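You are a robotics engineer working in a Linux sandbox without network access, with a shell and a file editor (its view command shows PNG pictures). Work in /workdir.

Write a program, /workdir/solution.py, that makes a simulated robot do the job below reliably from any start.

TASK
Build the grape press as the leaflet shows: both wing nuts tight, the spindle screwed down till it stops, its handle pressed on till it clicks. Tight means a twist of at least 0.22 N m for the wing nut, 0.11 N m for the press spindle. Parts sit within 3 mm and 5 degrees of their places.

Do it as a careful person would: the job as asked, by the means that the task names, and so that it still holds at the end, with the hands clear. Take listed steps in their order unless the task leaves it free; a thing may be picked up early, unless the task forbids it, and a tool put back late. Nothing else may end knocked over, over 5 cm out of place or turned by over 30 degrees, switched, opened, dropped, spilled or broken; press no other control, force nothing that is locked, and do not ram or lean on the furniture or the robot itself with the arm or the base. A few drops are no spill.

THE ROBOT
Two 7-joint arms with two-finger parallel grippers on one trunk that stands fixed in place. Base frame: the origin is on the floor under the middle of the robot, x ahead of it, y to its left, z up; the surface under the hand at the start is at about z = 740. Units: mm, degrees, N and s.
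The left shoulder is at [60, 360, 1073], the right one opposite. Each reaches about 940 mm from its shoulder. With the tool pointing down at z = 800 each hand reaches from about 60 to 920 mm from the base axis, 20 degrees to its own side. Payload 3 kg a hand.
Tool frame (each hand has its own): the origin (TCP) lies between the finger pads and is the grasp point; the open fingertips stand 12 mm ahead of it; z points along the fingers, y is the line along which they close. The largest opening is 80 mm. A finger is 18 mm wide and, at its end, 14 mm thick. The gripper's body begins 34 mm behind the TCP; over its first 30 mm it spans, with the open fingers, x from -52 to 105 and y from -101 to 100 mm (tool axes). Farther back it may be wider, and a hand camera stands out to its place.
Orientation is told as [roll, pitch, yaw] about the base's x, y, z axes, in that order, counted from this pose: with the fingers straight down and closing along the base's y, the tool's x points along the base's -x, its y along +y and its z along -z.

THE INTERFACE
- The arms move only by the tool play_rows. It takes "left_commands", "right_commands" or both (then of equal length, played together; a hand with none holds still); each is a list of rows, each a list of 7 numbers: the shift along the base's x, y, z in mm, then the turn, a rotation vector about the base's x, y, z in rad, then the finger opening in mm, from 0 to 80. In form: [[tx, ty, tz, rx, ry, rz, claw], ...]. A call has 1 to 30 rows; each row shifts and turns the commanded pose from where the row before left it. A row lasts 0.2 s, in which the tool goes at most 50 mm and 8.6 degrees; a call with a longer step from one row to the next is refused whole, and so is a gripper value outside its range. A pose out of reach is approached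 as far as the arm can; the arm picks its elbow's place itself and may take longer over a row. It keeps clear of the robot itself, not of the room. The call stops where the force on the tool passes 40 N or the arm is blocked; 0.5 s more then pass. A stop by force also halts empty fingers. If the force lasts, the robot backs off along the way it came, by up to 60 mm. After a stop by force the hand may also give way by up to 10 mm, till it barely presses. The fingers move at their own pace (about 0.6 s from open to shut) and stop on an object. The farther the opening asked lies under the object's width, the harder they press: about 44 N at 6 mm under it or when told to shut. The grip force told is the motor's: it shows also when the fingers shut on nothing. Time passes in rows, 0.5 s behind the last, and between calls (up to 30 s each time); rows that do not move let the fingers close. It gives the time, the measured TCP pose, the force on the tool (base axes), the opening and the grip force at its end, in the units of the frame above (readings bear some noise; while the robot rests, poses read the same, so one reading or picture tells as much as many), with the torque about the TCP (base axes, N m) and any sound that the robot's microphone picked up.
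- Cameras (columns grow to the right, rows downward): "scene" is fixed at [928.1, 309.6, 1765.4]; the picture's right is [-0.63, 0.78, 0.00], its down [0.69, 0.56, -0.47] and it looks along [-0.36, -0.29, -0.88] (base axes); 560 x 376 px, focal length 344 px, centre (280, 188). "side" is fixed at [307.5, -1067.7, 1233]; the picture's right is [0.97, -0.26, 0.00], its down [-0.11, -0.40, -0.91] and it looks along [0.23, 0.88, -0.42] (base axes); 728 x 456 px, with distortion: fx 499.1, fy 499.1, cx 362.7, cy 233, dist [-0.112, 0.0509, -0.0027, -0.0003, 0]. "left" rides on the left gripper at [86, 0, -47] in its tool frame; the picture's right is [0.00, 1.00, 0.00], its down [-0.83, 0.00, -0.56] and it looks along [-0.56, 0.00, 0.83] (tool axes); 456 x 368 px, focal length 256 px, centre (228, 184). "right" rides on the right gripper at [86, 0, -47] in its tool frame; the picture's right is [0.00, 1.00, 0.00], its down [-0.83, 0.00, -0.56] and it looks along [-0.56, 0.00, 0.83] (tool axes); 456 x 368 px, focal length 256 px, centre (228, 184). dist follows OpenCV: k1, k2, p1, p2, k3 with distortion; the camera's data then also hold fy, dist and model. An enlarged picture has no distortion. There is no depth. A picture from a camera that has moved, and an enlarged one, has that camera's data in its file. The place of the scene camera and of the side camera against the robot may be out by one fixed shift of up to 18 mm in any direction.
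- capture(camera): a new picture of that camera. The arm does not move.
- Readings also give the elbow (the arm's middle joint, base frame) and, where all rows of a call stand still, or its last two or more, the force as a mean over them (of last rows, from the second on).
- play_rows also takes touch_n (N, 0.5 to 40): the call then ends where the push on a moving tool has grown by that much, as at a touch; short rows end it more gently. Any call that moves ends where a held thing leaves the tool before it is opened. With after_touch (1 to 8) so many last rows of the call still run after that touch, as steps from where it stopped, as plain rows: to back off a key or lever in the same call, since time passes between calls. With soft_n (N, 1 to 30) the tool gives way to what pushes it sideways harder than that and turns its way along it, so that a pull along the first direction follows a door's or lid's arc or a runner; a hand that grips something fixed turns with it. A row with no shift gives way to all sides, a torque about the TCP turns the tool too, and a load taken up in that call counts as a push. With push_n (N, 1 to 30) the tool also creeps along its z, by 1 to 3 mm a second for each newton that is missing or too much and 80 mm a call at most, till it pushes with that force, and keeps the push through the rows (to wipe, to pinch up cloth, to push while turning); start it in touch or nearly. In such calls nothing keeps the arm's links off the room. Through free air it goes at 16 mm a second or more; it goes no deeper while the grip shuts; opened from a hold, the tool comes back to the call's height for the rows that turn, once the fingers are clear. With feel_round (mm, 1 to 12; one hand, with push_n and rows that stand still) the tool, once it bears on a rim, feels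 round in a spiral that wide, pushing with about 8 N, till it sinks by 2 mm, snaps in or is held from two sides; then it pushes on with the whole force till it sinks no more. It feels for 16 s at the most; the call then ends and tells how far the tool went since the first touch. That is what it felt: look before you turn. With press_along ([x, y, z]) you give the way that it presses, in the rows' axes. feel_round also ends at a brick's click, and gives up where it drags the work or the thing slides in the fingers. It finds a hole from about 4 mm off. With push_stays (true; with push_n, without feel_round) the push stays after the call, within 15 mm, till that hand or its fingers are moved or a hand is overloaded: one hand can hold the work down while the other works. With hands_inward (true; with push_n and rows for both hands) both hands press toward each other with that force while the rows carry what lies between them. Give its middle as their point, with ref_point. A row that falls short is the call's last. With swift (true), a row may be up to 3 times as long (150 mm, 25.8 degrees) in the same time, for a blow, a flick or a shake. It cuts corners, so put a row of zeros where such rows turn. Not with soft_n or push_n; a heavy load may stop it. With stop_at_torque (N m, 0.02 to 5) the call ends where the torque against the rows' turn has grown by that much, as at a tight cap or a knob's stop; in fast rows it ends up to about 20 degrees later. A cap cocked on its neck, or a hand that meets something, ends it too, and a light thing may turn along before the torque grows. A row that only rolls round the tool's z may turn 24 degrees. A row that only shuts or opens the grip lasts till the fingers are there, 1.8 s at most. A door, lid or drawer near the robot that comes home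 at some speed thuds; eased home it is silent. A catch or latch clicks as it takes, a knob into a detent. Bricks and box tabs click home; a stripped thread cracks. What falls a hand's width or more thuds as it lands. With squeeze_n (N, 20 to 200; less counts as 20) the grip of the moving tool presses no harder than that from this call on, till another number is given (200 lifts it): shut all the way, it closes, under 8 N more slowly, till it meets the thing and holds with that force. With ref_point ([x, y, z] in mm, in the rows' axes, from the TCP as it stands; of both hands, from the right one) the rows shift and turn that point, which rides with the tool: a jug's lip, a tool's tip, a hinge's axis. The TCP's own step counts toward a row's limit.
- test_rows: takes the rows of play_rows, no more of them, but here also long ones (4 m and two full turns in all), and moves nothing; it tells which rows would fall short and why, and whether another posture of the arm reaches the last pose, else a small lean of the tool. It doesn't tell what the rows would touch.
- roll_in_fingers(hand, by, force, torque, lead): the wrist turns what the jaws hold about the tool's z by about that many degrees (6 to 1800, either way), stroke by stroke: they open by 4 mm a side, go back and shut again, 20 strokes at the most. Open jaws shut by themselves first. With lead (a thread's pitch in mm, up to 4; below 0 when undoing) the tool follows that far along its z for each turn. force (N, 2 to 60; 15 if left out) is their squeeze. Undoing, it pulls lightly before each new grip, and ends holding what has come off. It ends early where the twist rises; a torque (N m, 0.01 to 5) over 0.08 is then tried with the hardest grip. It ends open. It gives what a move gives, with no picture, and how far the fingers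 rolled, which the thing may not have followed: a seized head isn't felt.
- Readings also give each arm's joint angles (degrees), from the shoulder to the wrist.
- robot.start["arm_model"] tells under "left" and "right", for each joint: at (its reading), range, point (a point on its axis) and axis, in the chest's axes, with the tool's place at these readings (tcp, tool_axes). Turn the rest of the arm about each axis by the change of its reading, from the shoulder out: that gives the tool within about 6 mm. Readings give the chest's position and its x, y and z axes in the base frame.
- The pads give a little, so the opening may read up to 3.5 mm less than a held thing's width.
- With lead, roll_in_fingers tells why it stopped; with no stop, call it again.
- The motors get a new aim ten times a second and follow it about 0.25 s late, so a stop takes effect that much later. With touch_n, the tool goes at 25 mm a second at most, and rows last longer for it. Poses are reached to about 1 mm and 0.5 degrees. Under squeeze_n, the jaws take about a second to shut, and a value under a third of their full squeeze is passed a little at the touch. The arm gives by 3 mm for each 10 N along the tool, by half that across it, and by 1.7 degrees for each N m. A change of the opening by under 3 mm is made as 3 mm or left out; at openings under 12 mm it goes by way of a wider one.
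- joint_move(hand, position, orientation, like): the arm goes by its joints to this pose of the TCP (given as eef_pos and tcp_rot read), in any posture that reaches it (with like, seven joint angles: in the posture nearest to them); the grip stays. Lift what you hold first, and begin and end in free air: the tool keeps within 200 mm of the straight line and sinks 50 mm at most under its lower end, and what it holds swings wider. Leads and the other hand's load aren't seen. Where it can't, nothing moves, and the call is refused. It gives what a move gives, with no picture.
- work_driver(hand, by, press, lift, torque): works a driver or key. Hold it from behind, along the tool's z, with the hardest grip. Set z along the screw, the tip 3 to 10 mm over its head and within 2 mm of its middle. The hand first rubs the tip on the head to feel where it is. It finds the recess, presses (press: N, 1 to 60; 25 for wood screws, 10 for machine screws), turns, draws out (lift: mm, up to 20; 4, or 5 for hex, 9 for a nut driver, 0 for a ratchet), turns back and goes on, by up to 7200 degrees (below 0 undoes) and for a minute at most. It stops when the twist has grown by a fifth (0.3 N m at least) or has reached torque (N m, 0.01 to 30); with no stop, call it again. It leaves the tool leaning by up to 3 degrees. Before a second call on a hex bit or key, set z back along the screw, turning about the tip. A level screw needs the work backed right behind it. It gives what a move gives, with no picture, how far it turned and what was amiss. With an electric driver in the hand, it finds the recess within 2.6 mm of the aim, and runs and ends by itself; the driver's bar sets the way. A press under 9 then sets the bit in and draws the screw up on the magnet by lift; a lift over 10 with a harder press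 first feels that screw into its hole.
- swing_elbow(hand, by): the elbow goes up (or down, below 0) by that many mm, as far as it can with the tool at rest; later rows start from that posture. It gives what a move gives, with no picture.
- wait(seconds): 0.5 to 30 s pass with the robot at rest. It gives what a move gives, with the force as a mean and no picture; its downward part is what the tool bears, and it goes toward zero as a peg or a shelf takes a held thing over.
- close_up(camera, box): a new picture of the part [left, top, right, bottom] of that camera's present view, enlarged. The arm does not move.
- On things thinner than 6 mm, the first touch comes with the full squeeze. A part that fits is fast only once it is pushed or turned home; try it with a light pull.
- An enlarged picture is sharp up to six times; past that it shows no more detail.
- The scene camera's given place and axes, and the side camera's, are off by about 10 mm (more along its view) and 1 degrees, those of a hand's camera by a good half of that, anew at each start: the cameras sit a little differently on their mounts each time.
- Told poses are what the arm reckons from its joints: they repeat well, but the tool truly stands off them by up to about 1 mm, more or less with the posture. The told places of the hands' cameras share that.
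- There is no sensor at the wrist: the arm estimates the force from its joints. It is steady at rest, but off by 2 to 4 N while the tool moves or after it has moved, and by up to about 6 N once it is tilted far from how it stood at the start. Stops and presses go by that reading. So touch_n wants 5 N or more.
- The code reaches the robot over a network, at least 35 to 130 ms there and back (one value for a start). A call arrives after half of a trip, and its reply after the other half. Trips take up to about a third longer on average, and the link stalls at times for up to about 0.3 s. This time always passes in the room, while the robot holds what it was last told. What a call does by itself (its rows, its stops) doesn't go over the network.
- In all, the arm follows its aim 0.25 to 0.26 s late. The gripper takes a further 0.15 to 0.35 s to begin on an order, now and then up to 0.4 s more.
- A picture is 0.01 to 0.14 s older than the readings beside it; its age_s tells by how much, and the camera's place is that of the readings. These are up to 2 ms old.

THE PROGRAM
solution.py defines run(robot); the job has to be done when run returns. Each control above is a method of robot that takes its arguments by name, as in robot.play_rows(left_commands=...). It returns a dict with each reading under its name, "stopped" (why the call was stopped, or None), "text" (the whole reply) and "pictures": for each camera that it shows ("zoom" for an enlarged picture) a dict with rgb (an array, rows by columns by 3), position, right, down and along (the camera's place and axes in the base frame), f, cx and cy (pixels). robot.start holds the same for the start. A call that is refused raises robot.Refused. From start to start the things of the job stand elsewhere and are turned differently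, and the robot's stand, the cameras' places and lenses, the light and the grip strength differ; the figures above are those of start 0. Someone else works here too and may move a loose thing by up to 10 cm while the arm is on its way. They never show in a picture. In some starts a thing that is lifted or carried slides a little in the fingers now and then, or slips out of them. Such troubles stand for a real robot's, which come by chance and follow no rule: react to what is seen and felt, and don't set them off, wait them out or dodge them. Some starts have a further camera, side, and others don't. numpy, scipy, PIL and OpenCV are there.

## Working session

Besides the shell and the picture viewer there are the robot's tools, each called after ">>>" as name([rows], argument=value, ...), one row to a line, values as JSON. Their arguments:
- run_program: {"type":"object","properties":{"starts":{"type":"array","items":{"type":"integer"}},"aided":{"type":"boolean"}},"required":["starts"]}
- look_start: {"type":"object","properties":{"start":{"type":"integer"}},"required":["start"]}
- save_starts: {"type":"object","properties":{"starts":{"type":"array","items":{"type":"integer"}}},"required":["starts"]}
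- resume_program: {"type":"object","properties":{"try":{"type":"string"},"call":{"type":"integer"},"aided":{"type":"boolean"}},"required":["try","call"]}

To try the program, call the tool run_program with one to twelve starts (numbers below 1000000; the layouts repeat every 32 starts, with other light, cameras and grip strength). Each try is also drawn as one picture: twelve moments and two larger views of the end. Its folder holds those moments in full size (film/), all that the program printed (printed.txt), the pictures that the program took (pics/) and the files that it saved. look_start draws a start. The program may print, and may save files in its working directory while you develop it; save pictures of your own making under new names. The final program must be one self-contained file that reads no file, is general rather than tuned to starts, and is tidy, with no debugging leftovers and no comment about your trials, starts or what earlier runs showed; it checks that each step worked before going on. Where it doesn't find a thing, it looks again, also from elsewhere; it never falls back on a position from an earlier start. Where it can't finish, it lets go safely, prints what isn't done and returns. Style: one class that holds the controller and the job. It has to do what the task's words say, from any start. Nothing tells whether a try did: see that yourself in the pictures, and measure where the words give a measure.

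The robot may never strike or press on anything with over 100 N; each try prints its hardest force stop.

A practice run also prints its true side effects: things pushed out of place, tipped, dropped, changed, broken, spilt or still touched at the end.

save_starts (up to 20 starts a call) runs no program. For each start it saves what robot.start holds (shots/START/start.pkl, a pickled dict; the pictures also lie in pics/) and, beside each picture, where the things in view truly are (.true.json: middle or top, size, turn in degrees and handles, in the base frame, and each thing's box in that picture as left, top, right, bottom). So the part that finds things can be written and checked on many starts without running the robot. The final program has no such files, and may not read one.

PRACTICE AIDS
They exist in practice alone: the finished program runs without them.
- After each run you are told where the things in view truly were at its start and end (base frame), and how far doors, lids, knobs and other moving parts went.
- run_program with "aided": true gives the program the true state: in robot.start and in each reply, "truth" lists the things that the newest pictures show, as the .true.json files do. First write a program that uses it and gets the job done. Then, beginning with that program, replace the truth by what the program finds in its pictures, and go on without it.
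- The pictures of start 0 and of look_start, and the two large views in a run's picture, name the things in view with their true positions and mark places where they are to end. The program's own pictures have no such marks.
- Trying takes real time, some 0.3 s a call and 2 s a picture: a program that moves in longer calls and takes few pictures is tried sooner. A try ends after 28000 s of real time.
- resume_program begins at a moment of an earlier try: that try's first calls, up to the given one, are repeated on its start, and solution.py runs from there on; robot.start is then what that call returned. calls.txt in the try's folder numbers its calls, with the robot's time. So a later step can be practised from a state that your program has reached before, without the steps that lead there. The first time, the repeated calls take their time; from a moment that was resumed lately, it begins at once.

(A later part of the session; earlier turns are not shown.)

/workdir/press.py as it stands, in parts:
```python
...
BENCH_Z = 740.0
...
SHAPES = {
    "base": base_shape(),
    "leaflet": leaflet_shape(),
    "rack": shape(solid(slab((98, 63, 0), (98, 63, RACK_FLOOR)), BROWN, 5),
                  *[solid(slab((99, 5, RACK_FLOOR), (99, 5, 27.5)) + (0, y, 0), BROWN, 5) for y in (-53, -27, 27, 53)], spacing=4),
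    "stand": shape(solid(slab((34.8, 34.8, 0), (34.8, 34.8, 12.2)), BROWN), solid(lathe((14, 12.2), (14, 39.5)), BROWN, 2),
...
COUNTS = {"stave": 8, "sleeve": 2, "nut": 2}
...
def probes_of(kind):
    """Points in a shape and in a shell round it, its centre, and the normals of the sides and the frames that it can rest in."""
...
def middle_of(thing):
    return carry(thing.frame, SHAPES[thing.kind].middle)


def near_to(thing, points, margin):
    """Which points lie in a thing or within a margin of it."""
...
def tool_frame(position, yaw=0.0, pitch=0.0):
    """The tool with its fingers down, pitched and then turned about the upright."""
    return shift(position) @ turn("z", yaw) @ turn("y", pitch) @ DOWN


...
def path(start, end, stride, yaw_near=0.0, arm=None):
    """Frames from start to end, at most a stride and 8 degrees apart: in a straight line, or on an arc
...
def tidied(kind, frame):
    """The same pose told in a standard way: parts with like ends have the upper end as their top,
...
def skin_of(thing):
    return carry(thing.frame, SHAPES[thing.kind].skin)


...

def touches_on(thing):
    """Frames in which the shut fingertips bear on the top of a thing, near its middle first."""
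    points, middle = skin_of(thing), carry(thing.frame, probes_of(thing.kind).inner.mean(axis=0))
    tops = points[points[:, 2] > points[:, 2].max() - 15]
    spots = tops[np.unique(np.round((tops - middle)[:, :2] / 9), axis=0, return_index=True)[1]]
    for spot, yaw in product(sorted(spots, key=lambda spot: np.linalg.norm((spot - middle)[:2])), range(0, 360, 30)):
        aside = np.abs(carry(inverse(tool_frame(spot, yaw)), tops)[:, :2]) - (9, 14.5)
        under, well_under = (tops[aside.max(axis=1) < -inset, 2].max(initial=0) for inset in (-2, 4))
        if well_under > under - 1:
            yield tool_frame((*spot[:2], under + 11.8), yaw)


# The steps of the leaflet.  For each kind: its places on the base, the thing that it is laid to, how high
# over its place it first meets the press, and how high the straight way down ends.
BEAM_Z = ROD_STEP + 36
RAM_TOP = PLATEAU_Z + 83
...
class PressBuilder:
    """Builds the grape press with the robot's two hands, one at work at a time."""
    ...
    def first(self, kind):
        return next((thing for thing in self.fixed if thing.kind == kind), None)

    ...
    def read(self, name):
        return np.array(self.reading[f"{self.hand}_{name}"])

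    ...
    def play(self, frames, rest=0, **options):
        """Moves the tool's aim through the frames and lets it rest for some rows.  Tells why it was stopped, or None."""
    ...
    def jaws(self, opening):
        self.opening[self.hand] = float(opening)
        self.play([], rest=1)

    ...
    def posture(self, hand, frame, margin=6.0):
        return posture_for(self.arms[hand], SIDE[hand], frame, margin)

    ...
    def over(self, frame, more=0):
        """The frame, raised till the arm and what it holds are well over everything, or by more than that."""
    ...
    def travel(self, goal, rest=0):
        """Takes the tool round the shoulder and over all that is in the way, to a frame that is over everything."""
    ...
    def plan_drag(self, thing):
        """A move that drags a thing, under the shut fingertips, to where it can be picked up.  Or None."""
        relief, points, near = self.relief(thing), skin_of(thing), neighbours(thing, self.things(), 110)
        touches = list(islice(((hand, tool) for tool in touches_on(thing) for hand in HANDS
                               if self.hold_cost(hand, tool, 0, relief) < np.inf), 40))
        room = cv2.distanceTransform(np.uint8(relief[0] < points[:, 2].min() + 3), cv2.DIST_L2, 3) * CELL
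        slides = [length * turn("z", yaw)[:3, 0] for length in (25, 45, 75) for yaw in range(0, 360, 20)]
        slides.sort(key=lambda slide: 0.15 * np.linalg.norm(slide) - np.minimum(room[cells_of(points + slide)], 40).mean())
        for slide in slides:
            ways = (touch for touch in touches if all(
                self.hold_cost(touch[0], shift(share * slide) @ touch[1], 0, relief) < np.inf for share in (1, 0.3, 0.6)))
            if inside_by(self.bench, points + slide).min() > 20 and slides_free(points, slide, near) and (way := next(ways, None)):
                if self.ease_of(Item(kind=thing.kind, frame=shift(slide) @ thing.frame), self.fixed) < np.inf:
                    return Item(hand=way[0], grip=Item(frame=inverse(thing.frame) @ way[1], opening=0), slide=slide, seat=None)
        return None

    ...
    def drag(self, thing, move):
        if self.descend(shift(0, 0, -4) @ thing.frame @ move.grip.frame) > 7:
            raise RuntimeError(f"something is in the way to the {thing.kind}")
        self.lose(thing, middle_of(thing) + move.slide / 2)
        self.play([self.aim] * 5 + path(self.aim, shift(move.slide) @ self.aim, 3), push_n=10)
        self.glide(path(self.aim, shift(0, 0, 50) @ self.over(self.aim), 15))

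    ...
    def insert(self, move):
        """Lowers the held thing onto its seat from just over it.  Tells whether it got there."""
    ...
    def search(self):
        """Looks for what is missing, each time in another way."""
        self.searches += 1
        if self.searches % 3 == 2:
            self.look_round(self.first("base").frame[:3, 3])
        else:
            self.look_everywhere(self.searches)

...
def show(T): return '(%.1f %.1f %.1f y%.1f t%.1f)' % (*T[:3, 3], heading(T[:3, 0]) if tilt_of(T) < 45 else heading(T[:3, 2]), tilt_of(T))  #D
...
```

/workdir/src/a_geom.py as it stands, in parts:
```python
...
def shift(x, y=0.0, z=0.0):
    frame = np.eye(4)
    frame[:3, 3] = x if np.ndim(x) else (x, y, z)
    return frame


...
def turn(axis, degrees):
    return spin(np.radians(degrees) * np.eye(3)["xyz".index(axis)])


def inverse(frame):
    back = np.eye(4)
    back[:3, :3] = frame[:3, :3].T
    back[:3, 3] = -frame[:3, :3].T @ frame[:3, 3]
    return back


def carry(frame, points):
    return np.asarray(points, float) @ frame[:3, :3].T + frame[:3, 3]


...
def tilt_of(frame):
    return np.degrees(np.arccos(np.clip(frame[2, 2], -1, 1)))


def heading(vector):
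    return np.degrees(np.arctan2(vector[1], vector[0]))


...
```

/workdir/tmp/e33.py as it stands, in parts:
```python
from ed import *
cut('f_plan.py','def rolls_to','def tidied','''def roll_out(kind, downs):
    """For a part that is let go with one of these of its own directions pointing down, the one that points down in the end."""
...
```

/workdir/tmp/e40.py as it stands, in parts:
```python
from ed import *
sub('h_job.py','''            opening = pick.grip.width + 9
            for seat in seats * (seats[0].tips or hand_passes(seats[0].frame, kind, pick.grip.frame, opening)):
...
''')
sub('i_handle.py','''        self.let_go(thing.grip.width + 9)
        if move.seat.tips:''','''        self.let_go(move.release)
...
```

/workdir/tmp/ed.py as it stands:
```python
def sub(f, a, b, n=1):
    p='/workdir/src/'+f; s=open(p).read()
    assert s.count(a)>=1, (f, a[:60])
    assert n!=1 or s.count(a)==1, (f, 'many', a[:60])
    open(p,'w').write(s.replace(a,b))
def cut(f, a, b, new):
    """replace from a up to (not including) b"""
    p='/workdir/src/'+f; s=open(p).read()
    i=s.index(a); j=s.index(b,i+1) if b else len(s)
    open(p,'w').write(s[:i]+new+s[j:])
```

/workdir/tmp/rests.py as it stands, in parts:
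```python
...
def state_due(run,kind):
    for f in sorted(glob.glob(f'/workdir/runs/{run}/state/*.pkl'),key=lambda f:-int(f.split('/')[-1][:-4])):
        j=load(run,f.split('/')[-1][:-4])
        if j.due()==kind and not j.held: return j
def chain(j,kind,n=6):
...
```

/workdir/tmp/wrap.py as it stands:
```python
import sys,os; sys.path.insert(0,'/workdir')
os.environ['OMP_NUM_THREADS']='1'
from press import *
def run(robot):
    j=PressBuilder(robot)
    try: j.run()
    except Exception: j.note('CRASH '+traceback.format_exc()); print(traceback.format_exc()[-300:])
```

View /workdir/runs/033_start71/film.png

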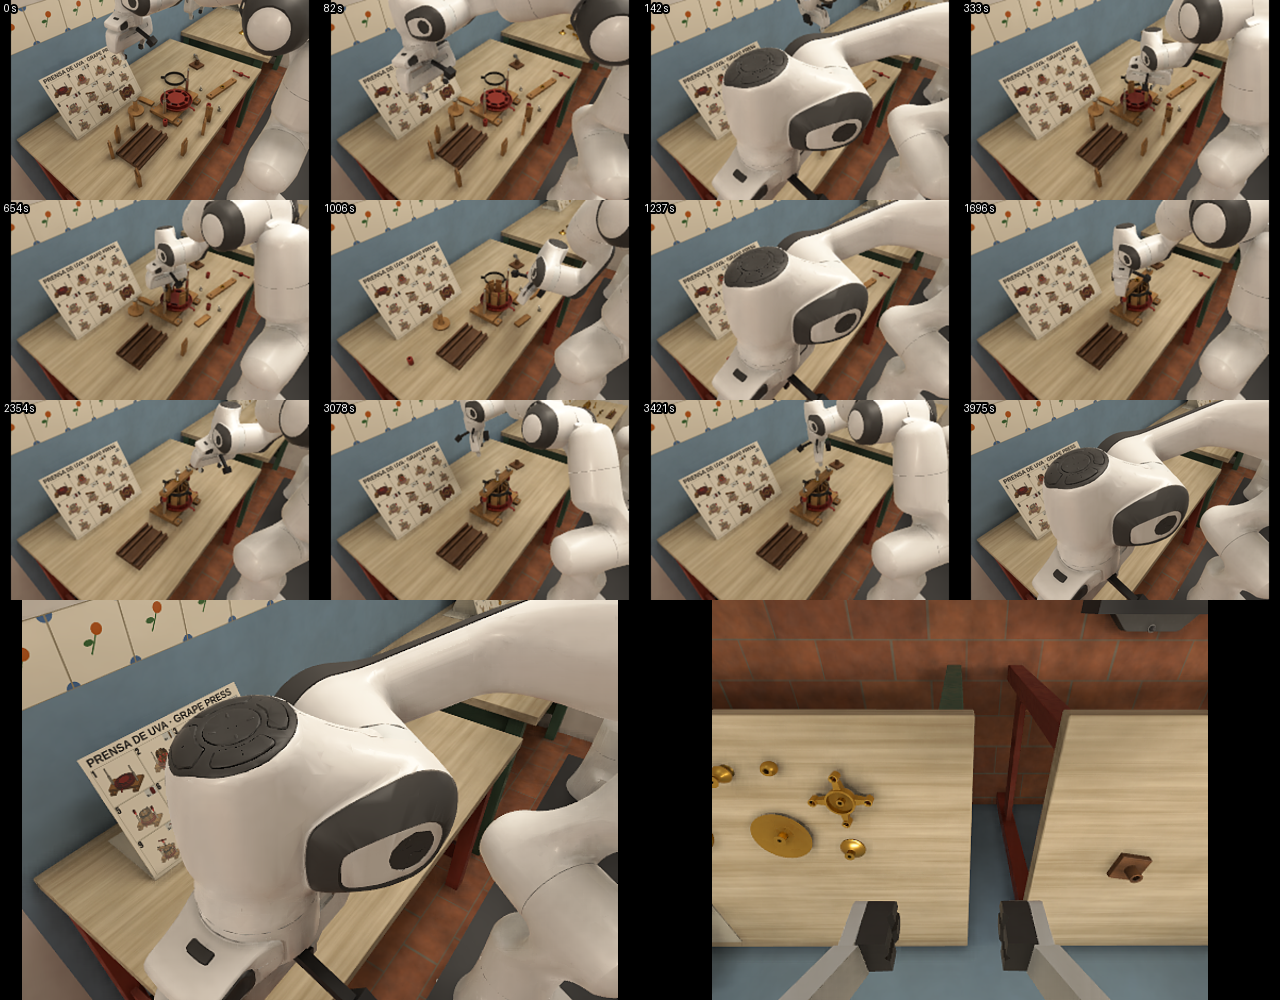

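```bash
cd /workdir; cat tools_mont.py; awk '$2>1900 && $2<2400' runs/033_start71/calls.txt | awk '{printf "%s:%s:%s ", $1,int($2),substr($4,1,2)}' | fold -w 220; echo; ls runs/033_start71/pics | tail -4
```

```text
import cv2,numpy as np,sys
def mont(files,out,cols,scale=1.0,labels=None):
    ims=[cv2.imread(f) if isinstance(f,str) else f for f in files]
    ims=[cv2.resize(i,None,fx=scale,fy=scale,interpolation=cv2.INTER_AREA if scale<1 else cv2.INTER_CUBIC) for i in ims]
    h=max(i.shape[0] for i in ims);w=max(i.shape[1] for i in ims)
    rows=(len(ims)+cols-1)//cols
    M=np.zeros((rows*h,cols*w,3),np.uint8)
    for k,i in enumerate(ims):
        r,c=divmod(k,cols); M[r*h:r*h+i.shape[0],c*w:c*w+i.shape[1]]=i
        if labels: cv2.putText(M,str(labels[k]),(c*w+3,r*h+14),0,0.5,(0,255,255),1)
    cv2.imwrite(out,M)
if __name__=='__main__':
    mont(sys.argv[4:],sys.argv[1],int(sys.argv[2]),float(sys.argv[3]),[f.split('/')[-1][:12] for f in sys.argv[4:]])
1245:1900:pl 1246:1902:pl 1247:1903:pl 1248:1904:pl 1249:1906:pl 1250:1906:ca 1251:1906:cl 1252:1913:pl 1253:1914:pl 1254:1915:pl 1255:1917:sw 1256:1917:pl 1257:1919:jo 1258:1926:pl 1259:1931:pl 1260:1932:pl 1261:1933:sw
 1262:1935:pl 1263:1935:ca 1264:1935:cl 1265:1936:pl 1266:1940:pl 1267:1941:pl 1268:1943:pl 1269:1945:pl 1270:1945:ca 1271:1945:cl 1272:1948:pl 1273:1949:pl 1274:1950:pl 1275:1955:pl 1276:1955:ca 1277:1955:cl 1278:1955:c
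l 1279:1955:cl 1280:1956:cl 1281:1960:pl 1282:1960:ca 1283:1960:cl 1284:1960:cl 1285:1960:cl 1286:1960:cl 1287:1964:pl 1288:1964:ca 1289:1964:cl 1290:1965:cl 1291:1965:cl 1292:1965:cl 1293:1967:pl 1294:1968:ca 1295:1968:
cl 1296:1968:cl 1297:1968:cl 1298:1968:cl 1299:1971:pl 1300:1972:pl 1301:1973:sw 1302:1975:pl 1303:1975:ca 1304:1975:cl 1305:1975:cl 1306:1975:cl 1307:1975:cl 1308:2004:pl 1309:2004:ca 1310:2004:cl 1311:2010:pl 1312:2011
:ca 1313:2011:cl 1314:2014:pl 1315:2015:pl 1316:2016:sw 1317:2018:pl 1318:2018:ca 1319:2018:cl 1320:2044:pl 1321:2047:pl 1322:2047:ca 1323:2047:cl 1324:2048:cl 1325:2048:cl 1326:2048:cl 1327:2051:pl 1328:2051:ca 1329:205
1:cl 1330:2052:cl 1331:2052:cl 1332:2052:cl 1333:2056:pl 1334:2057:pl 1335:2058:sw 1336:2059:pl 1337:2059:ca 1338:2059:cl 1339:2059:cl 1340:2059:cl 1341:2060:cl 1342:2064:pl 1343:2065:pl 1344:2066:sw 1345:2068:pl 1346:20
68:ca 1347:2068:cl 1348:2068:cl 1349:2068:cl 1350:2068:cl 1351:2071:pl 1352:2072:pl 1353:2072:sw 1354:2074:pl 1355:2074:ca 1356:2074:cl 1357:2074:cl 1358:2074:cl 1359:2074:cl 1360:2107:pl 1361:2108:pl 1362:2110:sw 1363:2
111:pl 1364:2111:ca 1365:2112:cl 1366:2115:pl 1367:2115:ca 1368:2115:cl 1369:2121:pl 1370:2121:ca 1371:2121:cl 1372:2144:pl 1373:2147:pl 1374:2147:ca 1375:2148:cl 1376:2148:cl 1377:2148:cl 1378:2148:cl 1379:2151:pl 1380:
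2151:ca 1381:2152:cl 1382:2152:cl 1383:2152:cl 1384:2152:cl 1385:2155:pl 1386:2155:ca 1387:2156:cl 1388:2156:cl 1389:2156:cl 1390:2156:cl 1391:2159:pl 1392:2159:ca 1393:2159:cl 1394:2159:cl 1395:2159:cl 1396:2159:cl 1397
:2162:pl 1398:2163:pl 1399:2164:sw 1400:2165:pl 1401:2166:ca 1402:2166:cl 1403:2166:cl 1404:2166:cl 1405:2166:cl 1406:2195:pl 1407:2195:ca 1408:2195:cl 1409:2198:pl 1410:2198:ca 1411:2198:cl 1412:2205:pl 1413:2206:pl 141
4:2207:pl 1415:2208:sw 1416:2210:pl 1417:2210:ca 1418:2210:cl 1419:2234:pl 1420:2237:pl 1421:2238:pl 1422:2239:sw 1423:2240:pl 1424:2240:ca 1425:2240:cl 1426:2240:cl 1427:2241:cl 1428:2241:cl 1429:2243:pl 1430:2244:pl 14
31:2245:sw 1432:2246:pl 1433:2247:ca 1434:2247:cl 1435:2247:cl 1436:2247:cl 1437:2247:cl 1438:2250:pl 1439:2250:ca 1440:2250:cl 1441:2250:cl 1442:2250:cl 1443:2250:cl 1444:2254:pl 1445:2255:pl 1446:2256:sw 1447:2257:pl 1
448:2257:ca 1449:2257:cl 1450:2258:cl 1451:2258:cl 1452:2258:cl 1453:2261:pl 1454:2262:pl 1455:2263:sw 1456:2264:pl 1457:2264:ca 1458:2264:cl 1459:2265:cl 1460:2265:cl 1461:2265:cl 1462:2293:pl 1463:2295:pl 1464:2296:sw 
1465:2298:pl 1466:2298:ca 1467:2298:cl 1468:2303:pl 1469:2304:pl 1470:2306:sw 1471:2307:pl 1472:2307:ca 1473:2308:cl 1474:2311:pl 1475:2312:pl 1476:2314:sw 1477:2316:pl 1478:2316:ca 1479:2316:cl 1480:2339:pl 1481:2342:pl
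 1482:2343:ca 1483:2343:cl 1484:2343:cl 1485:2343:cl 1486:2343:cl 1487:2345:pl 1488:2346:ca 1489:2346:cl 1490:2346:cl 1491:2346:cl 1492:2346:cl 1493:2348:pl 1494:2349:ca 1495:2349:cl 1496:2349:cl 1497:2349:cl 1498:2349:c
l 1499:2353:pl 1500:2353:ca 1501:2353:cl 1502:2353:cl 1503:2353:cl 1504:2354:cl 1505:2357:pl 1506:2358:pl 1507:2359:sw 1508:2360:pl 1509:2360:ca 1510:2360:cl 1511:2360:cl 1512:2361:cl 1513:2361:cl 1514:2389:pl 1515:2389:
ca 1516:2389:cl 1517:2392:pl 1518:2394:pl 1519:2395:sw 1520:2396:pl 1521:2396:ca 1522:2397:cl 
998_right.json
998_right.png
999_zoom.json
999_zoom.png
```

```bash
cd /workdir; R=runs/033_start71/pics; python tools_mont.py tmp/m.png 3 1 $(for c in 1251 1263 1264 1270 1271 1282 1310 1313 1319; do ls $R/${c}_*.png; done)
```

```text
ls: cannot access 'runs/033_start71/pics/1263_*.png': No such file or directory
ls: cannot access 'runs/033_start71/pics/1264_*.png': No such file or directory
ls: cannot access 'runs/033_start71/pics/1271_*.png': No such file or directory
ls: cannot access 'runs/033_start71/pics/1282_*.png': No such file or directory
ls: cannot access 'runs/033_start71/pics/1310_*.png': No such file or directory
ls: cannot access 'runs/033_start71/pics/1313_*.png': No such file or directory
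ls: cannot access 'runs/033_start71/pics/1319_*.png': No such file or directory
```

View /workdir/tmp/m.png

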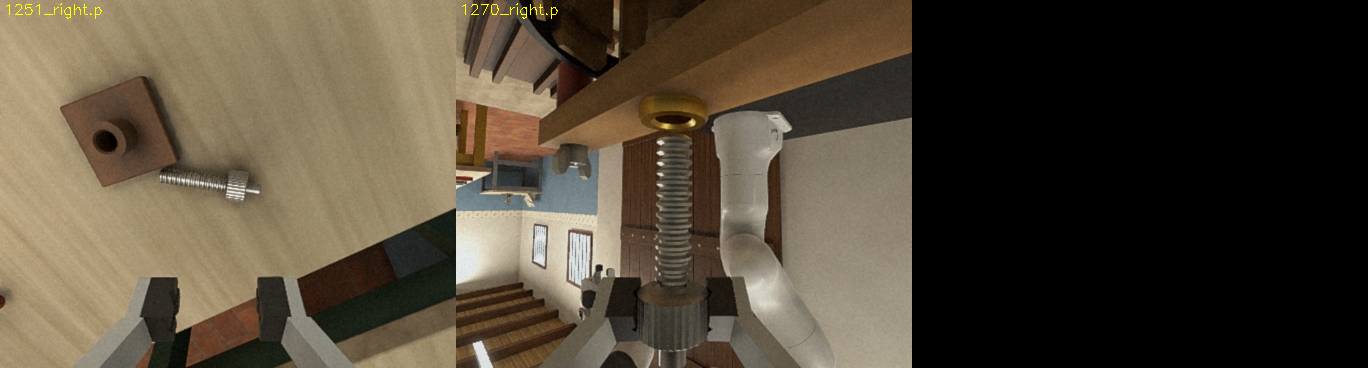

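```bash
cd /workdir; R=runs/033_start71/pics; ls $R/*.png | sed 's/.*\///' | sort -n | awk -F_ '$1>1270 && $1<1440' | sed 's/.png//; s/_right/r/; s/_left/l/; s/_zoom/z/' | tr '\n' ' '; cat $R/1270_right.json | head -30 | tr -d '\n '
```

```text
1277r 1278z 1280r 1281z 1314r 1315z 1327l 1328z 1334l 1335z 1340l 1341z 1342z 1343z 1344z 1346l 1347z 1348z 1349z 1350z 1352l 1353z 1354z 1355z 1356z 1358l 1359z 1360z 1361z 1362z 1367l 1368z 1369z 1370z 1371z 1374l 1375z 1377l 1378z 1383l 1384z 1387l 1388z 1389z 1390z 1391z 1393l 1394z 1395z 1396z 1397z 1402l 1403z 1404z 1405z 1406z 1411l 1412z 1413z 1414z 1415z 1420l 1421z 1422z 1423z 1424z 1430l 1431z 1433l 1434z 1436l 1437z {"position":[603.8,34.0,952.5],"right":[-0.7052,-0.709,-0.005],"down":[-0.0672,0.0598,0.9959],"along":[-0.7059,0.7027,-0.0898],"f":256.3,"cx":228.0,"cy":184.0,"age_s":0.043}
```

```bash
cd /workdir; R=runs/033_start71/pics; python tools_mont.py tmp/m.png 3 1 $(for c in 1314 1315 1327 1328 1334 1335 1340 1374 1375 1378 1383 1384; do ls $R/${c}_*.png; done)
```

```text
(no output)
```

View /workdir/tmp/m.png

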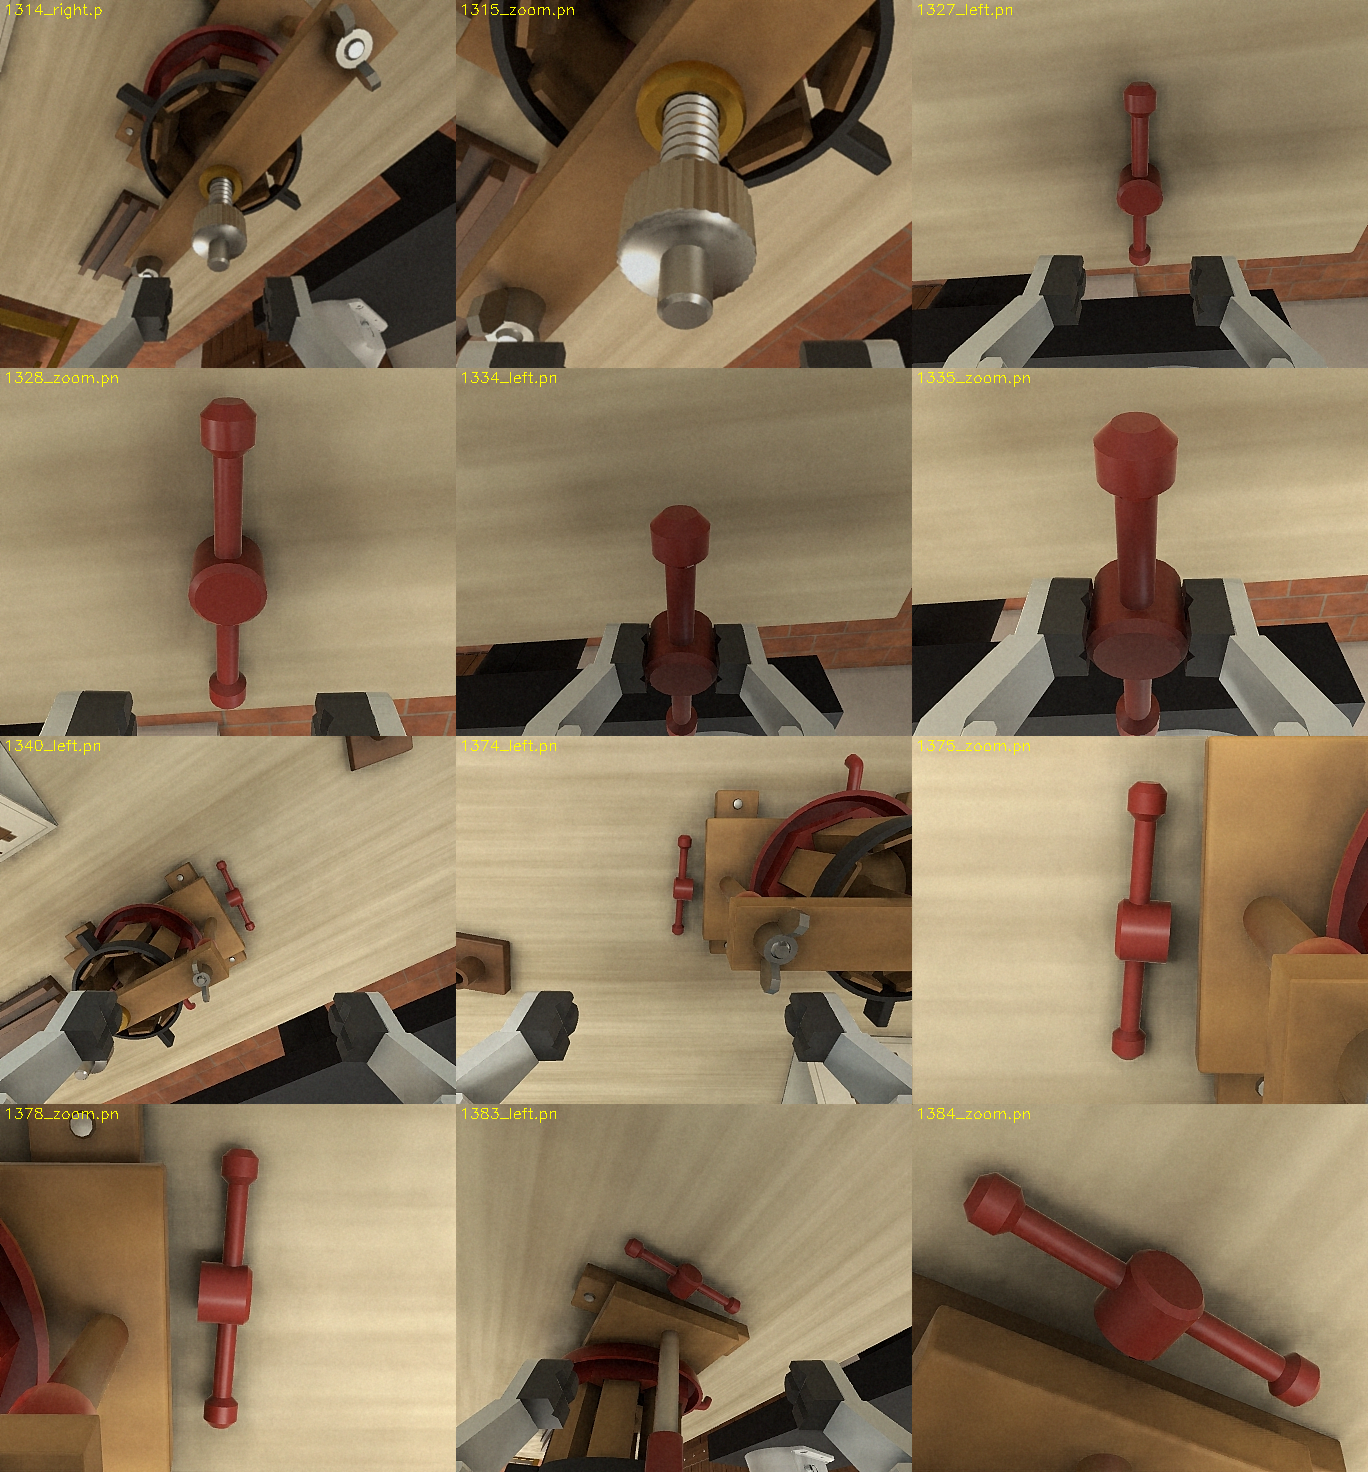

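```bash
cd /workdir; cat tmp/x.py tmp/loadS.py tmp/dropper.py; python - <<'EOF'
import glob,re,pickle,sys,os
sys.path.insert(0,'/workdir')
for d in sorted(glob.glob('/workdir/runs/02[5-9]*')+glob.glob('/workdir/runs/030*')):
    if not os.path.exists(d+'/log.txt'): continue
    L=open(d+'/log.txt').read().split('\n')
    base=next((l for l in L if 'calibrated' in l),None)
    if not base: continue
    bx,by=map(float,re.search(r'\(([-\d.]+) ([-\d.]+)',base).groups())
    for i,l in enumerate(L):
        m=re.search(r'TROUBLE the (\w+) has slipped.*@(.*)',l)
        if m:
            p=next((x for x in L[i::-1] if ' plan ' in x),''); pm=re.search(r'\(([-\d.]+) ([-\d.]+)',p)
            f=next((x for x in L[i:] if 'found '+m[1] in x),None)
            fm=f and re.search(r'\(([-\d.]+) ([-\d.]+) ([-\d.]+) y[-\d.]+ t([-\d.]+)',f)
            print(d.split('/')[-1],m[1],m[2],'from (%.0f %.0f)'%(float(pm[1])-bx,float(pm[2])-by),'to', fm and '(%.0f %.0f z%.0f t%.0f)'%(float(fm[1])-bx,float(fm[2])-by,float(fm[3])-740,float(fm[4])),open(d+'/printed.txt').read().strip()[-25:])
EOF
```

```text
from loadS import *
np.set_printoptions(suppress=True,linewidth=150)
def load(run,c):
    j=PressBuilder.__new__(PressBuilder); j.__dict__.update(pickle.load(open(f'/workdir/runs/{run}/state/{c}.pkl','rb'))); return j
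if __name__=='__main__':
  for run,c in(('029_start54',434),('029_start54',479),('029_start59',363),('029_start58',454)):
    j=load(run,c); t=next(t for t in j.loose if t.kind=='stave'); relief=j.relief(t)
    print(run,c,show(t.frame),t.frame[2,:3].round(2), 'ways',ways_out(t,j.fixed,j.loose))
    print('  picks',[(p.hand[0],round(p.cost,1),round(lean_of(t.frame@p.grip.frame)),p.grip.width,round(p.grip.frame[2,3]),p.grip.mounts) for p in islice(j.picks(t,lambda g:True,relief,ways_out(t,j.fixed,j.loose)),6)])
    rests=[tidied('stave',r) for r in probes_of('stave').rests]
    for rest in rests:
        picks=list(islice(j.picks(t,lambda grip: lean_of(rest @ grip.frame) < 61 and abs((rest @ grip.frame)[2, 1]) < 0.57,relief,[np.zeros(3)]),12))
        seats=j.bench_seats(t,rest); m=picks and j.best_move('stave',picks,seats,relief)
        print('   rest',rest[2].round(2),len(picks),len(seats),m and round(m.cost))
import sys; sys.path.insert(0,'/workdir')
from dev import *
from press import *
import time,json
def truth(n):
    T={}
    for c in('scene','left','right','side'):
        f=f'/workdir/shots/{n}/pics/000_{c}.true.json'
        if os.path.exists(f):
            for t in json.load(open(f))['things']: T[tuple(t['centre'])]=t
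    names={'oak stave':'stave','wooden ram':'ram','iron hoop':'hoop','spacer sleeve':'sleeve','oak crossbeam':'beam','wing nut':'nut','press spindle':'spindle','cross handle':'handle'}
    return [Item(kind=names[t['name']],centre=np.array(t['centre']),yaw=t['yaw'],tilt=t['tilt']) for t in T.values()]
def prep(n):
    f=f'/workdir/data/prep{n}.pkl'
    if os.path.exists(f): return pickle.load(open(f,'rb'))
    S=pickle.load(open(f'/workdir/data/survey{n}.pkl','rb')); out=[]; base={}
    for h in HANDS:
        C=[v for c in S['calib'] for v in c if v.hand==h]; W=[s for s in S['stops'] if s[0].hand==h]
        tint=bench_tint([dict(rgb=v[0].rgb) for v in W])
        W=[mosaic(s[0],s[1:]) for s in W]
        for v in C+W: v.bench[1:]=tint; v.screens=[(FINGERS[s],v.tool@shift(0,s*v.gap/2,0)) for s in(-1,1)]
        r=calibrate(C+W,shift(*S['B'][:2],740)); base[h]=r.frame
        print(n,h,show(r.frame),'%.2f'%r.score)
        out+=W+C[::2]
    pickle.dump((out,base),open(f,'wb'))
    return out,base
"""Practice harness: lets go of parts on the way, tilted."""
from press import *
def sabotage(j, drops):
    put=j.put
    def bad_put(move):
        kind=j.held.kind
        if drops.get(kind) and move.seat.place is not None:
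            roll,pitch,share=drops[kind].pop(0)
            goal=j.over(shift(0,0,move.seat.entry+8)@move.goal@j.held.grip.frame)
            mid=j.aim.copy(); mid[:2,3]+=share*(goal-j.aim)[:2,3]
            mid=j.over(mid@turn('x',roll)@turn('y',pitch)); j.travel(mid)
            j.note(f'DROP {kind} from {show(mid@inverse(j.held.grip.frame))}')
            j.jaws(80); j.play([shift(0,0,20)@j.aim]); j.jaws(0)
            raise RuntimeError('dropped for practice')
        return put(move)
    j.put=bad_put
    save=j.save
    def quiet_save():
        del j.put,j.save; save(); j.put,j.save=bad_put,quiet_save
    j.save=quiet_save
025_start11 stave move_part>pick from (95 221) to (106 205 z0 t0) one: nut, spindle, handle
026_start34 stave move_part>insert from (-141 240) to (-165 492 z7 t90) one: nut, spindle, handle
028_start47 spindle move_part>pick from (217 -190) to (214 -200 z7 t83) The press is built.
```

```bash
cd /workdir; cat runs/02[6-9]*/log.txt runs/030*/log.txt | grep TROUBLE | sed -E 's/^[0-9]+ [0-9]+ TROUBLE //; s/stopped in row [0-9]+ \((left|right) hand\): //; s/[0-9.]+/N/g' | cut -c1-70 | sort | uniq -c | sort -rn | head -20; python - <<'EOF'
import glob,re,pickle,sys,os
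for d in sorted(glob.glob('/workdir/runs/02[2-9]*')+glob.glob('/workdir/runs/030*')):
    if not os.path.exists(d+'/log.txt'): continue
    L=open(d+'/log.txt').read().split('\n')
    base=next((l for l in L if 'calibrated' in l),None)
    if not base: continue
    bx,by=map(float,re.search(r'\(([-\d.]+) ([-\d.]+)',base).groups())
    for i,l in enumerate(L):
        m=re.search(r'TROUBLE .*(slipped|left the|leaves|fell out|lost).*@(.*)',l)
        if m:
            p=next((x for x in L[i::-1] if ' plan ' in x),''); pm=re.search(r'plan (\w+) \(([-\d.]+) ([-\d.]+)',p); tm=re.search(r' to \(([-\d.]+) ([-\d.]+)',p)
            f=next((x for x in L[i:] if 'found '+pm[1] in x),None)
            fm=f and re.search(r'\(([-\d.]+) ([-\d.]+) ([-\d.]+) y[-\d.]+ t([-\d.]+)',f)
            print(d.split('/')[-1],l.split()[1],pm[1],m[2],'from (%.0f %.0f)'%(float(pm[2])-bx,float(pm[3])-by),tm and 'for (%.0f %.0f)'%(float(tm[1])-bx,float(tm[2])-by),'to', fm and '(%.0f %.0f z%.0f t%.0f)'%(float(fm[1])-bx,float(fm[2])-by,float(fm[3])-740,float(fm[4])),open(d+'/printed.txt').read().strip()[-12:])
EOF
```

```text
    103 row N steps farther than a row can; nothing moved @screw_home>call
     63 the fingers missed the nut @screw_home>step
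     51 the arm fell short @move_part>glide
     23 no nut can be picked up @move_part>step
     16 the held thing left the tool; the commanded pose is now the measured o
     10 no stave can be picked up @move_part>step
      9 the arm is held up @look_round>travel
      6 the arm fell short @look_round>glide
      3 the fingers missed the nut @move_part>move_part
      2 the spindle has caught on something @move_part>move_part
      2 the nut is not where it was @move_part>confirm
      1 the stave is not where it was @move_part>move_part
      1 the stave is not where it was @move_part>confirm
      1 the stave has slipped @move_part>insert
      1 the stave has caught on something @move_part>move_part
      1 the spindle is not where it was @move_part>drag
      1 the spindle is not where it was @move_part>confirm
      1 the spindle is not tight @screw_home>step
      1 the spindle has slipped @move_part>pick
      1 the ram is not where it was @move_part>move_part
025_start11 371 stave move_part>pick from (95 221) for (-46 -20) to (106 205 z0 t0) ndle, handle
025_start11 543 stave move_part>travel from (-8 293) for (108 203) to (42 159 z15 t90) ndle, handle
025_start19 724 sleeve move_part>lift_off from (-172 64) for (-0 98) to (-177 73 z11 t90) ndle, handle
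025_start9 683 beam move_part>travel from (-182 -306) for (-0 -0) to (-82 -192 z24 t180) ndle, handle
026_start34 586 stave move_part>insert from (-141 240) for (-160 463) to (-165 492 z7 t90) ndle, handle
026_start35 426 stave move_part>lift_off from (-136 76) for (19 -46) to (-175 135 z7 t90) ndle, handle
026_start35 578 stave move_part>travel from (-174 135) for (108 282) to (-154 139 z7 t90) ndle, handle
026_start35 688 stave move_part>travel from (107 280) for (108 229) to (110 149 z7 t90) ndle, handle
026_start39 179 sleeve move_part>lift_off from (-30 134) for (-11 -321) to (-88 135 z11 t90) ndle, handle
028_start40 581 sleeve move_part>lift_off from (-71 -399) for (0 98) to (-64 -385 z10 t90) ss is built.
028_start41 665 hoop move_part>lift_off from (176 -246) for (0 0) to (174 -253 z0 t0) ndle, handle
028_start42 890 nut move_part>travel from (-189 -60) for (-0 -98) to (-187 -60 z0 t0) ss is built.
028_start43 1499 nut put>travel from (1 -98) for (1 -98) to (2 -99 z176 t0) ss is built.
028_start43 1818 handle move_part>travel from (-40 -280) for (1 -0) to (126 -240 z0 t0) ss is built.
028_start47 1409 spindle move_part>pick from (217 -190) for (158 -178) to (214 -200 z7 t83) ss is built.
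029_start57 392 stave move_part>travel from (98 338) for (46 -19) to (100 238 z7 t90) ss is built.
029_start57 563 stave move_part>travel from (100 238) for (114 354) to (18 334 z7 t90) ss is built.
029_start58 414 stave move_part>lift_off from (32 164) for (114 248) to (47 137 z7 t90) ss is built.
029_start58 968 spindle move_part>lift_off from (279 -144) for (172 -491) to (276 -111 z7 t83) ss is built.
029_start59 566 stave move_part>travel from (-172 299) for (-83 -447) to (-32 213 z40 t112) ss is built.
030_start66 334 stave move_part>lift_off from (139 319) for (46 -19) to (156 353 z7 t90) ss is built.
030_start69 265 nut move_part>travel from (202 -53) for (89 -496) to (42 -508 z9 t97) ndle, handle
```

```bash
cd /workdir/tmp; cat > beside.py <<'EOF'
"""beside.py N KIND... : can the planner mount a part that has fallen beside the press?"""
from rests import *
import copy
def sample(j,kind,dice,gap=35):
    base=j.first('base'); rests=[r for r in probes_of(kind).rests if np.ptp(carry(r,SHAPES[kind].corners)[:,2])<(60 if kind!='ram' else 100)]
    low=cKDTree(skin_of(base))
    while True:
        rest=rests[dice.integers(len(rests))]
        f=shift(*(base.frame[:2,3]+dice.uniform(-1,1,2)*(200,240)),BENCH_Z)@turn('z',dice.uniform(0,360))@rest
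        t=Item(kind=kind,frame=tidied(kind,f),resting=True,shut_in=None,moves=0,looks=0)
        p=skin_of(t); loc=carry(inverse(base.frame),p)
        if low.query(p)[0].min()<gap and not any(near_to(o,p,0.5).any() for o in j.fixed) and np.abs(loc[:,0]).max()>70: return t
if __name__=='__main__':
  N=int(sys.argv[1])
  for kind in sys.argv[2:]:
    dice=np.random.default_rng(5); j0=state_due('030_start64',kind); j0.fixed=[f for f in j0.fixed if f.kind not in('stand','rack')]; j0.loose=[]; ok=0
    for k in range(N):
        j=copy.deepcopy(j0); t=sample(j,kind,dice); j.loose=[t]; T=time.time()
        mid=carry(inverse(j.first('base').frame),middle_of(t)); s='%d (%.0f %.0f) y%.0f t%.0f'%(k,*mid[:2],heading(t.frame[:,0]),tilt_of(t.frame))
        c=chain(j,kind,int(os.environ.get('D',2))); ok+='NONE' not in c
        if 'NONE' in c or 'DRAG' in c: print('  ',kind,s,c,'%.0fs'%(time.time()-T),flush=True)
    print(kind,ok,'of',N,flush=True)
EOF
export OMP_NUM_THREADS=1; (timeout 560 python beside.py 16 stave sleeve beam ram > p1.txt 2>&1 &) ; timeout 560 python beside.py 16 nut spindle handle hoop > p2.txt 2>&1; sleep 5; cat p1.txt p2.txt
```

```text
   stave 8 (130 -11) y-103 t90 ['DRAG', 'r w14 0/0 c21>t89', 'LOOP'] 3s
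   stave 10 (123 -2) y-161 t90 ['DRAG', 'r w30 22/22 c27>t89', 'LOOP'] 3s
stave 16 of 16
   sleeve 6 (121 -39) y-6 t90 ['DRAG', 'r w23 14/14 c12>t90', 'LOOP'] 7s
   sleeve 8 (-88 -25) y0 t0 ['NONE'] 19s
   sleeve 11 (90 17) y0 t0 ['NONE'] 14s
   sleeve 12 (-101 25) y-0 t0 ['NONE'] 20s
   sleeve 13 (-82 -27) y0 t0 ['NONE'] 19s
sleeve 12 of 16
   beam 0 (123 -88) y54 t0 ['DRAG', 'r w34 37/37 c31>t0', 'LOOP'] 3s
   beam 2 (4 -139) y5 t90 ['DRAG', 'r w18 7/38 c31>t52 drop14 TIP>t0', 'LOOP'] 6s
   beam 6 (108 -55) y-103 t90 ['DRAG', 'r w18 0/37 c45>t52 drop6 TIP>t0', 'LOOP'] 5s
   beam 11 (-134 13) y93 t122 ['NONE'] 105s
   beam 15 (-8 150) y7 t122 ['DRAG', 'l w18 33/35 c44>t54 drop6 TIP>t0', 'LOOP'] 36s
beam 15 of 16
   ram 0 (123 7) y13 t180 ['NONE'] 116s
   nut 2 (69 -26) y-81 t97 ['NONE'] 22s
   nut 5 (83 -19) y80 t121 ['NONE'] 8s
   nut 6 (116 -49) y-119 t55 ['NONE'] 52s
   nut 8 (-85 -34) y21 t121 ['NONE'] 12s
   nut 11 (90 17) y-66 t180 ['NONE'] 81s
   nut 12 (-109 29) y-118 t121 ['NONE'] 15s
   nut 13 (-82 -27) y94 t0 ['NONE'] 18s
nut 9 of 16
   spindle 0 (102 -125) y151 t83 ['DRAG', 'r w27 53/30 c13>t0', 'OK'] 3s
   spindle 1 (-124 -48) y25 t83 ['DRAG', 'r w27 45/37 c19>t0', 'OK'] 7s
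   spindle 5 (-136 -29) y-170 t83 ['DRAG', 'l w27 33/52 c28>t0', 'OK'] 5s
   spindle 8 (31 147) y76 t83 ['NONE'] 8s
spindle 15 of 16
   handle 0 (123 7) y-77 t180 ['NONE'] 24s
   handle 3 (123 -88) y54 t0 ['NONE'] 7s
   handle 6 (139 -47) y19 t180 ['NONE'] 22s
   handle 9 (72 137) y159 t180 ['NONE'] 26s
   handle 10 (90 17) y-66 t180 ['NONE'] 29s
   handle 15 (113 -13) y-9 t180 ['NONE'] 26s
handle 10 of 16
hoop 16 of 16
```

```bash
cd /workdir/tmp; cp -r ../src src_bak_033; cat > e41.py <<'EOF'
from ed import *
cut('f_plan.py','def touches_on(thing):','# The steps of the leaflet.','''def touches_on(thing):
    """Frames in which the shut fingertips, or their edge, bear on the top of a thing; upright and near its middle first."""
    points, middle = skin_of(thing), carry(thing.frame, probes_of(thing.kind).centre)
    tops = points[points[:, 2] > points[:, 2].max() - 15]
    spots = tops[np.unique(np.round((tops - middle)[:, :2] / 6), axis=0, return_index=True)[1]]
    spots = sorted(spots, key=lambda spot: np.linalg.norm((spot - middle)[:2]))
    for pitch, spot, yaw in product((0, -20, 20, -35, 35, -50, 50), spots, range(0, 360, 30)):
        aside = np.abs(carry(inverse(tool_frame(spot, yaw)), tops)[:, :2])
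        under, well_under = (tops[(aside < half).all(axis=1), 2].max(initial=0)
                             for half in ([(7, 16.5), (2, 10.5)] if pitch else [(11, 16.5), (5, 10.5)]))
        if well_under > under - 1:
            yield tool_frame((*spot[:2], under), yaw, pitch) @ shift(9 * np.sign(pitch), 0, -11.8)


''')
sub('h_job.py','for length in (25, 45, 75) for yaw','for length in (25, 45, 75, 110) for yaw')
sub('i_handle.py','shift(move.slide) @ self.aim, 3), push_n=10)','shift(move.slide) @ self.aim, 3), push_n=10, press_along=[0, 0, -1])')
EOF
python e41.py; cd ..; python -c "
import dev
from press import *
for p in (-35,35):
    T=tool_frame((0,0,0),40,p)@shift(9*np.sign(p),0,-11.8); print(carry(T,[(9,0,11.8),(-9,0,11.8)]).round(1))
"; cd tmp; export OMP_NUM_THREADS=1; (D=1 timeout 560 python beside.py 16 sleeve spindle handle > p1.txt 2>&1 &) ; D=1 timeout 560 python beside.py 16 nut > p2.txt 2>&1; sleep 45; cat p1.txt p2.txt
```

```text
[[ 0.   0.   0. ]
 [11.3  9.5 10.3]]
[[-11.3  -9.5  10.3]
 [  0.    0.    0. ]]
   sleeve 6 (121 -39) y-6 t90 ['DRAG', 'LOOP'] 9s
   sleeve 8 (-88 -25) y0 t0 ['DRAG', 'LOOP'] 10s
   sleeve 11 (90 17) y0 t0 ['NONE'] 16s
   sleeve 12 (-101 25) y-0 t0 ['DRAG', 'LOOP'] 7s
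   sleeve 13 (-82 -27) y0 t0 ['DRAG', 'LOOP'] 8s
sleeve 15 of 16
   spindle 0 (102 -125) y151 t83 ['DRAG', 'LOOP'] 3s
   spindle 1 (-124 -48) y25 t83 ['DRAG', 'LOOP'] 5s
   spindle 5 (-136 -29) y-170 t83 ['DRAG', 'LOOP'] 4s
   spindle 8 (31 147) y76 t83 ['DRAG', 'LOOP'] 7s
spindle 16 of 16
   handle 0 (123 7) y-77 t180 ['DRAG', 'LOOP'] 10s
   handle 3 (123 -88) y54 t0 ['DRAG', 'LOOP'] 3s
   handle 6 (139 -47) y19 t180 ['DRAG', 'LOOP'] 16s
   handle 9 (72 137) y159 t180 ['DRAG', 'LOOP'] 10s
   handle 10 (90 17) y-66 t180 ['DRAG', 'LOOP'] 13s
   handle 15 (113 -13) y-9 t180 ['DRAG', 'LOOP'] 11s
handle 16 of 16
   nut 2 (69 -26) y-81 t97 ['NONE'] 34s
   nut 5 (83 -19) y80 t121 ['NONE'] 9s
   nut 6 (116 -49) y-119 t55 ['DRAG', 'LOOP'] 19s
   nut 8 (-85 -34) y21 t121 ['NONE'] 13s
   nut 11 (90 17) y-66 t180 ['NONE'] 81s
   nut 12 (-109 29) y-118 t121 ['DRAG', 'LOOP'] 6s
   nut 13 (-82 -27) y94 t0 ['NONE'] 18s
nut 11 of 16
```

```bash
cd /workdir/tmp; cat > dropper2.py <<'EOF'
"""Practice harness: lets go of parts on the way, near the press."""
from press import *
def sabotage(j, drops, dice, near=(110,210)):
    """drops: {kind: [n-th put of that kind, ...]}"""
    put=j.put; count={}
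    def bad_put(move):
        kind=j.held.kind
        if move.seat.place is not None:
            count[kind]=count.get(kind,0)+1
            if count[kind] in drops.get(kind,()):
                goal=j.over(shift(0,0,move.seat.entry+8)@move.goal@j.held.grip.frame); d=dice.uniform(*near); base=j.first('base').frame[:2,3]
                share=next((s for s in np.arange(0,1,.02) if np.linalg.norm((j.aim+s*(goal-j.aim))[:2,3]-base)<d),0.9)
                mid=j.aim.copy(); mid[:2,3]+=share*(goal-j.aim)[:2,3]
                mid=j.over(mid@turn('x',dice.uniform(-8,8))@turn('y',dice.uniform(-15,15)))
                if j.posture(j.hand,mid) is None: return put(move)
                j.travel(mid)
                j.note(f'DROP {kind} from {show(inverse(j.first("base").frame)@mid@inverse(j.held.grip.frame))}')
                j.jaws(80); j.play([shift(0,0,30)@j.aim]); j.jaws(0)
                raise RuntimeError('dropped for practice')
        return put(move)
    j.put=bad_put
    save=j.save
    def quiet_save():
        del j.put,j.save; save(); j.put,j.save=bad_put,quiet_save
    j.save=quiet_save
EOF
cat > wrap_drop.py <<'EOF'
import sys,os; sys.path.insert(0,'/workdir'); sys.path.insert(0,'/workdir/tmp')
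os.environ['OMP_NUM_THREADS']='1'
from press import *
from dropper2 import sabotage
def run(robot):
    j=PressBuilder(robot)
    dice=np.random.default_rng(int(abs(sum(robot.start['left_eef_pos']))*10+abs(sum(robot.start['right_eef_pos']))*1000))
    drops={'stave':[int(dice.integers(1,9))]}
    for k in dice.choice(['ram','hoop','sleeve','beam','nut','spindle','handle'],3,replace=False,p=[.1,.1,.17,.1,.21,.15,.17]): drops[str(k)]=[int(dice.integers(1,COUNTS.get(k,1)+1))]
    sabotage(j,drops,dice)
    try: j.run()
    except Exception: j.note('CRASH '+traceback.format_exc()); print(traceback.format_exc()[-300:])
EOF
cd ..; cp tmp/wrap.py solution.py
```

```text
(no output)
```

>>> run_program(starts=[71])

```text
start 71: the program ran to its end; ended at 1754 s after 1166 calls; force stops 0; side effects: none; picture: runs/034_start71/film.png
truly, at the start (base frame, mm): oak stave middle [615.0, 340.0, 787.0], turned 154.0 degrees; oak stave middle [686.0, 163.0, 747.0], turned -86.0 degrees; oak stave middle [361.0, 91.0, 787.0], turned 12.0 degrees; oak stave middle [341.0, 171.0, 787.0], turned -69.0 degrees; oak stave middle [581.0, 504.0, 787.0], turned -31.0 degrees; oak stave middle [617.0, 431.0, 787.0], turned 121.0 degrees; oak stave middle [352.0, 316.0, 787.0], turned -85.0 degrees; oak stave middle [413.0, 530.0, 787.0], turned -28.0 degrees; wooden ram middle [680.0, 246.0, 781.0], turned -4.0 degrees; iron hoop middle [674.0, -89.0, 748.0], turned 117.0 degrees; spacer sleeve middle [507.0, 234.0, 758.0], turned -67.0 degrees; spacer sleeve middle [396.0, 17.0, 758.0], turned -176.0 degrees; oak crossbeam middle [410.0, -168.0, 752.0], turned -101.0 degrees; wing nut middle [501.0, -93.0, 750.0], turned 124.0 degrees; wing nut middle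 [347.0, -7.0, 750.0], turned -50.0 degrees; press spindle middle [682.0, -359.0, 751.0], turned -150.0 degrees
truly, at the end (base frame, mm): oak stave middle [491.0, 119.0, 829.0], turned -113.0 degrees; oak stave middle [518.0, 54.0, 829.0], turned -22.0 degrees; oak stave middle [556.0, 146.0, 829.0], turned -22.0 degrees; oak stave middle [583.0, 119.0, 829.0], turned -68.0 degrees; oak stave middle [491.0, 81.0, 829.0], turned -68.0 degrees; oak stave middle [584.0, 81.0, 830.0], turned 67.0 degrees; oak stave middle [518.0, 146.0, 830.0], turned -158.0 degrees; oak stave middle [556.0, 53.0, 829.0], turned 22.0 degrees; wooden ram middle [538.0, 100.0, 845.0], turned -153.0 degrees; iron hoop middle [538.0, 99.0, 869.0], turned 89.0 degrees; spacer sleeve middle [537.0, 197.0, 873.0], turned 53.0 degrees; spacer sleeve middle [537.0, 1.0, 873.0], turned -176.0 degrees; oak crossbeam middle [538.0, 100.0, 903.0], turned -90.0 degrees; wing nut middle [537.0, 2.0, 919.0], turned -95.0 degrees; wing nut middle [537.0, 198.0, 919.0], turned -38.0 degrees; press spindle middle [538.0, 100.0, 930.0], turned -44.0 degrees
The press is built.
```

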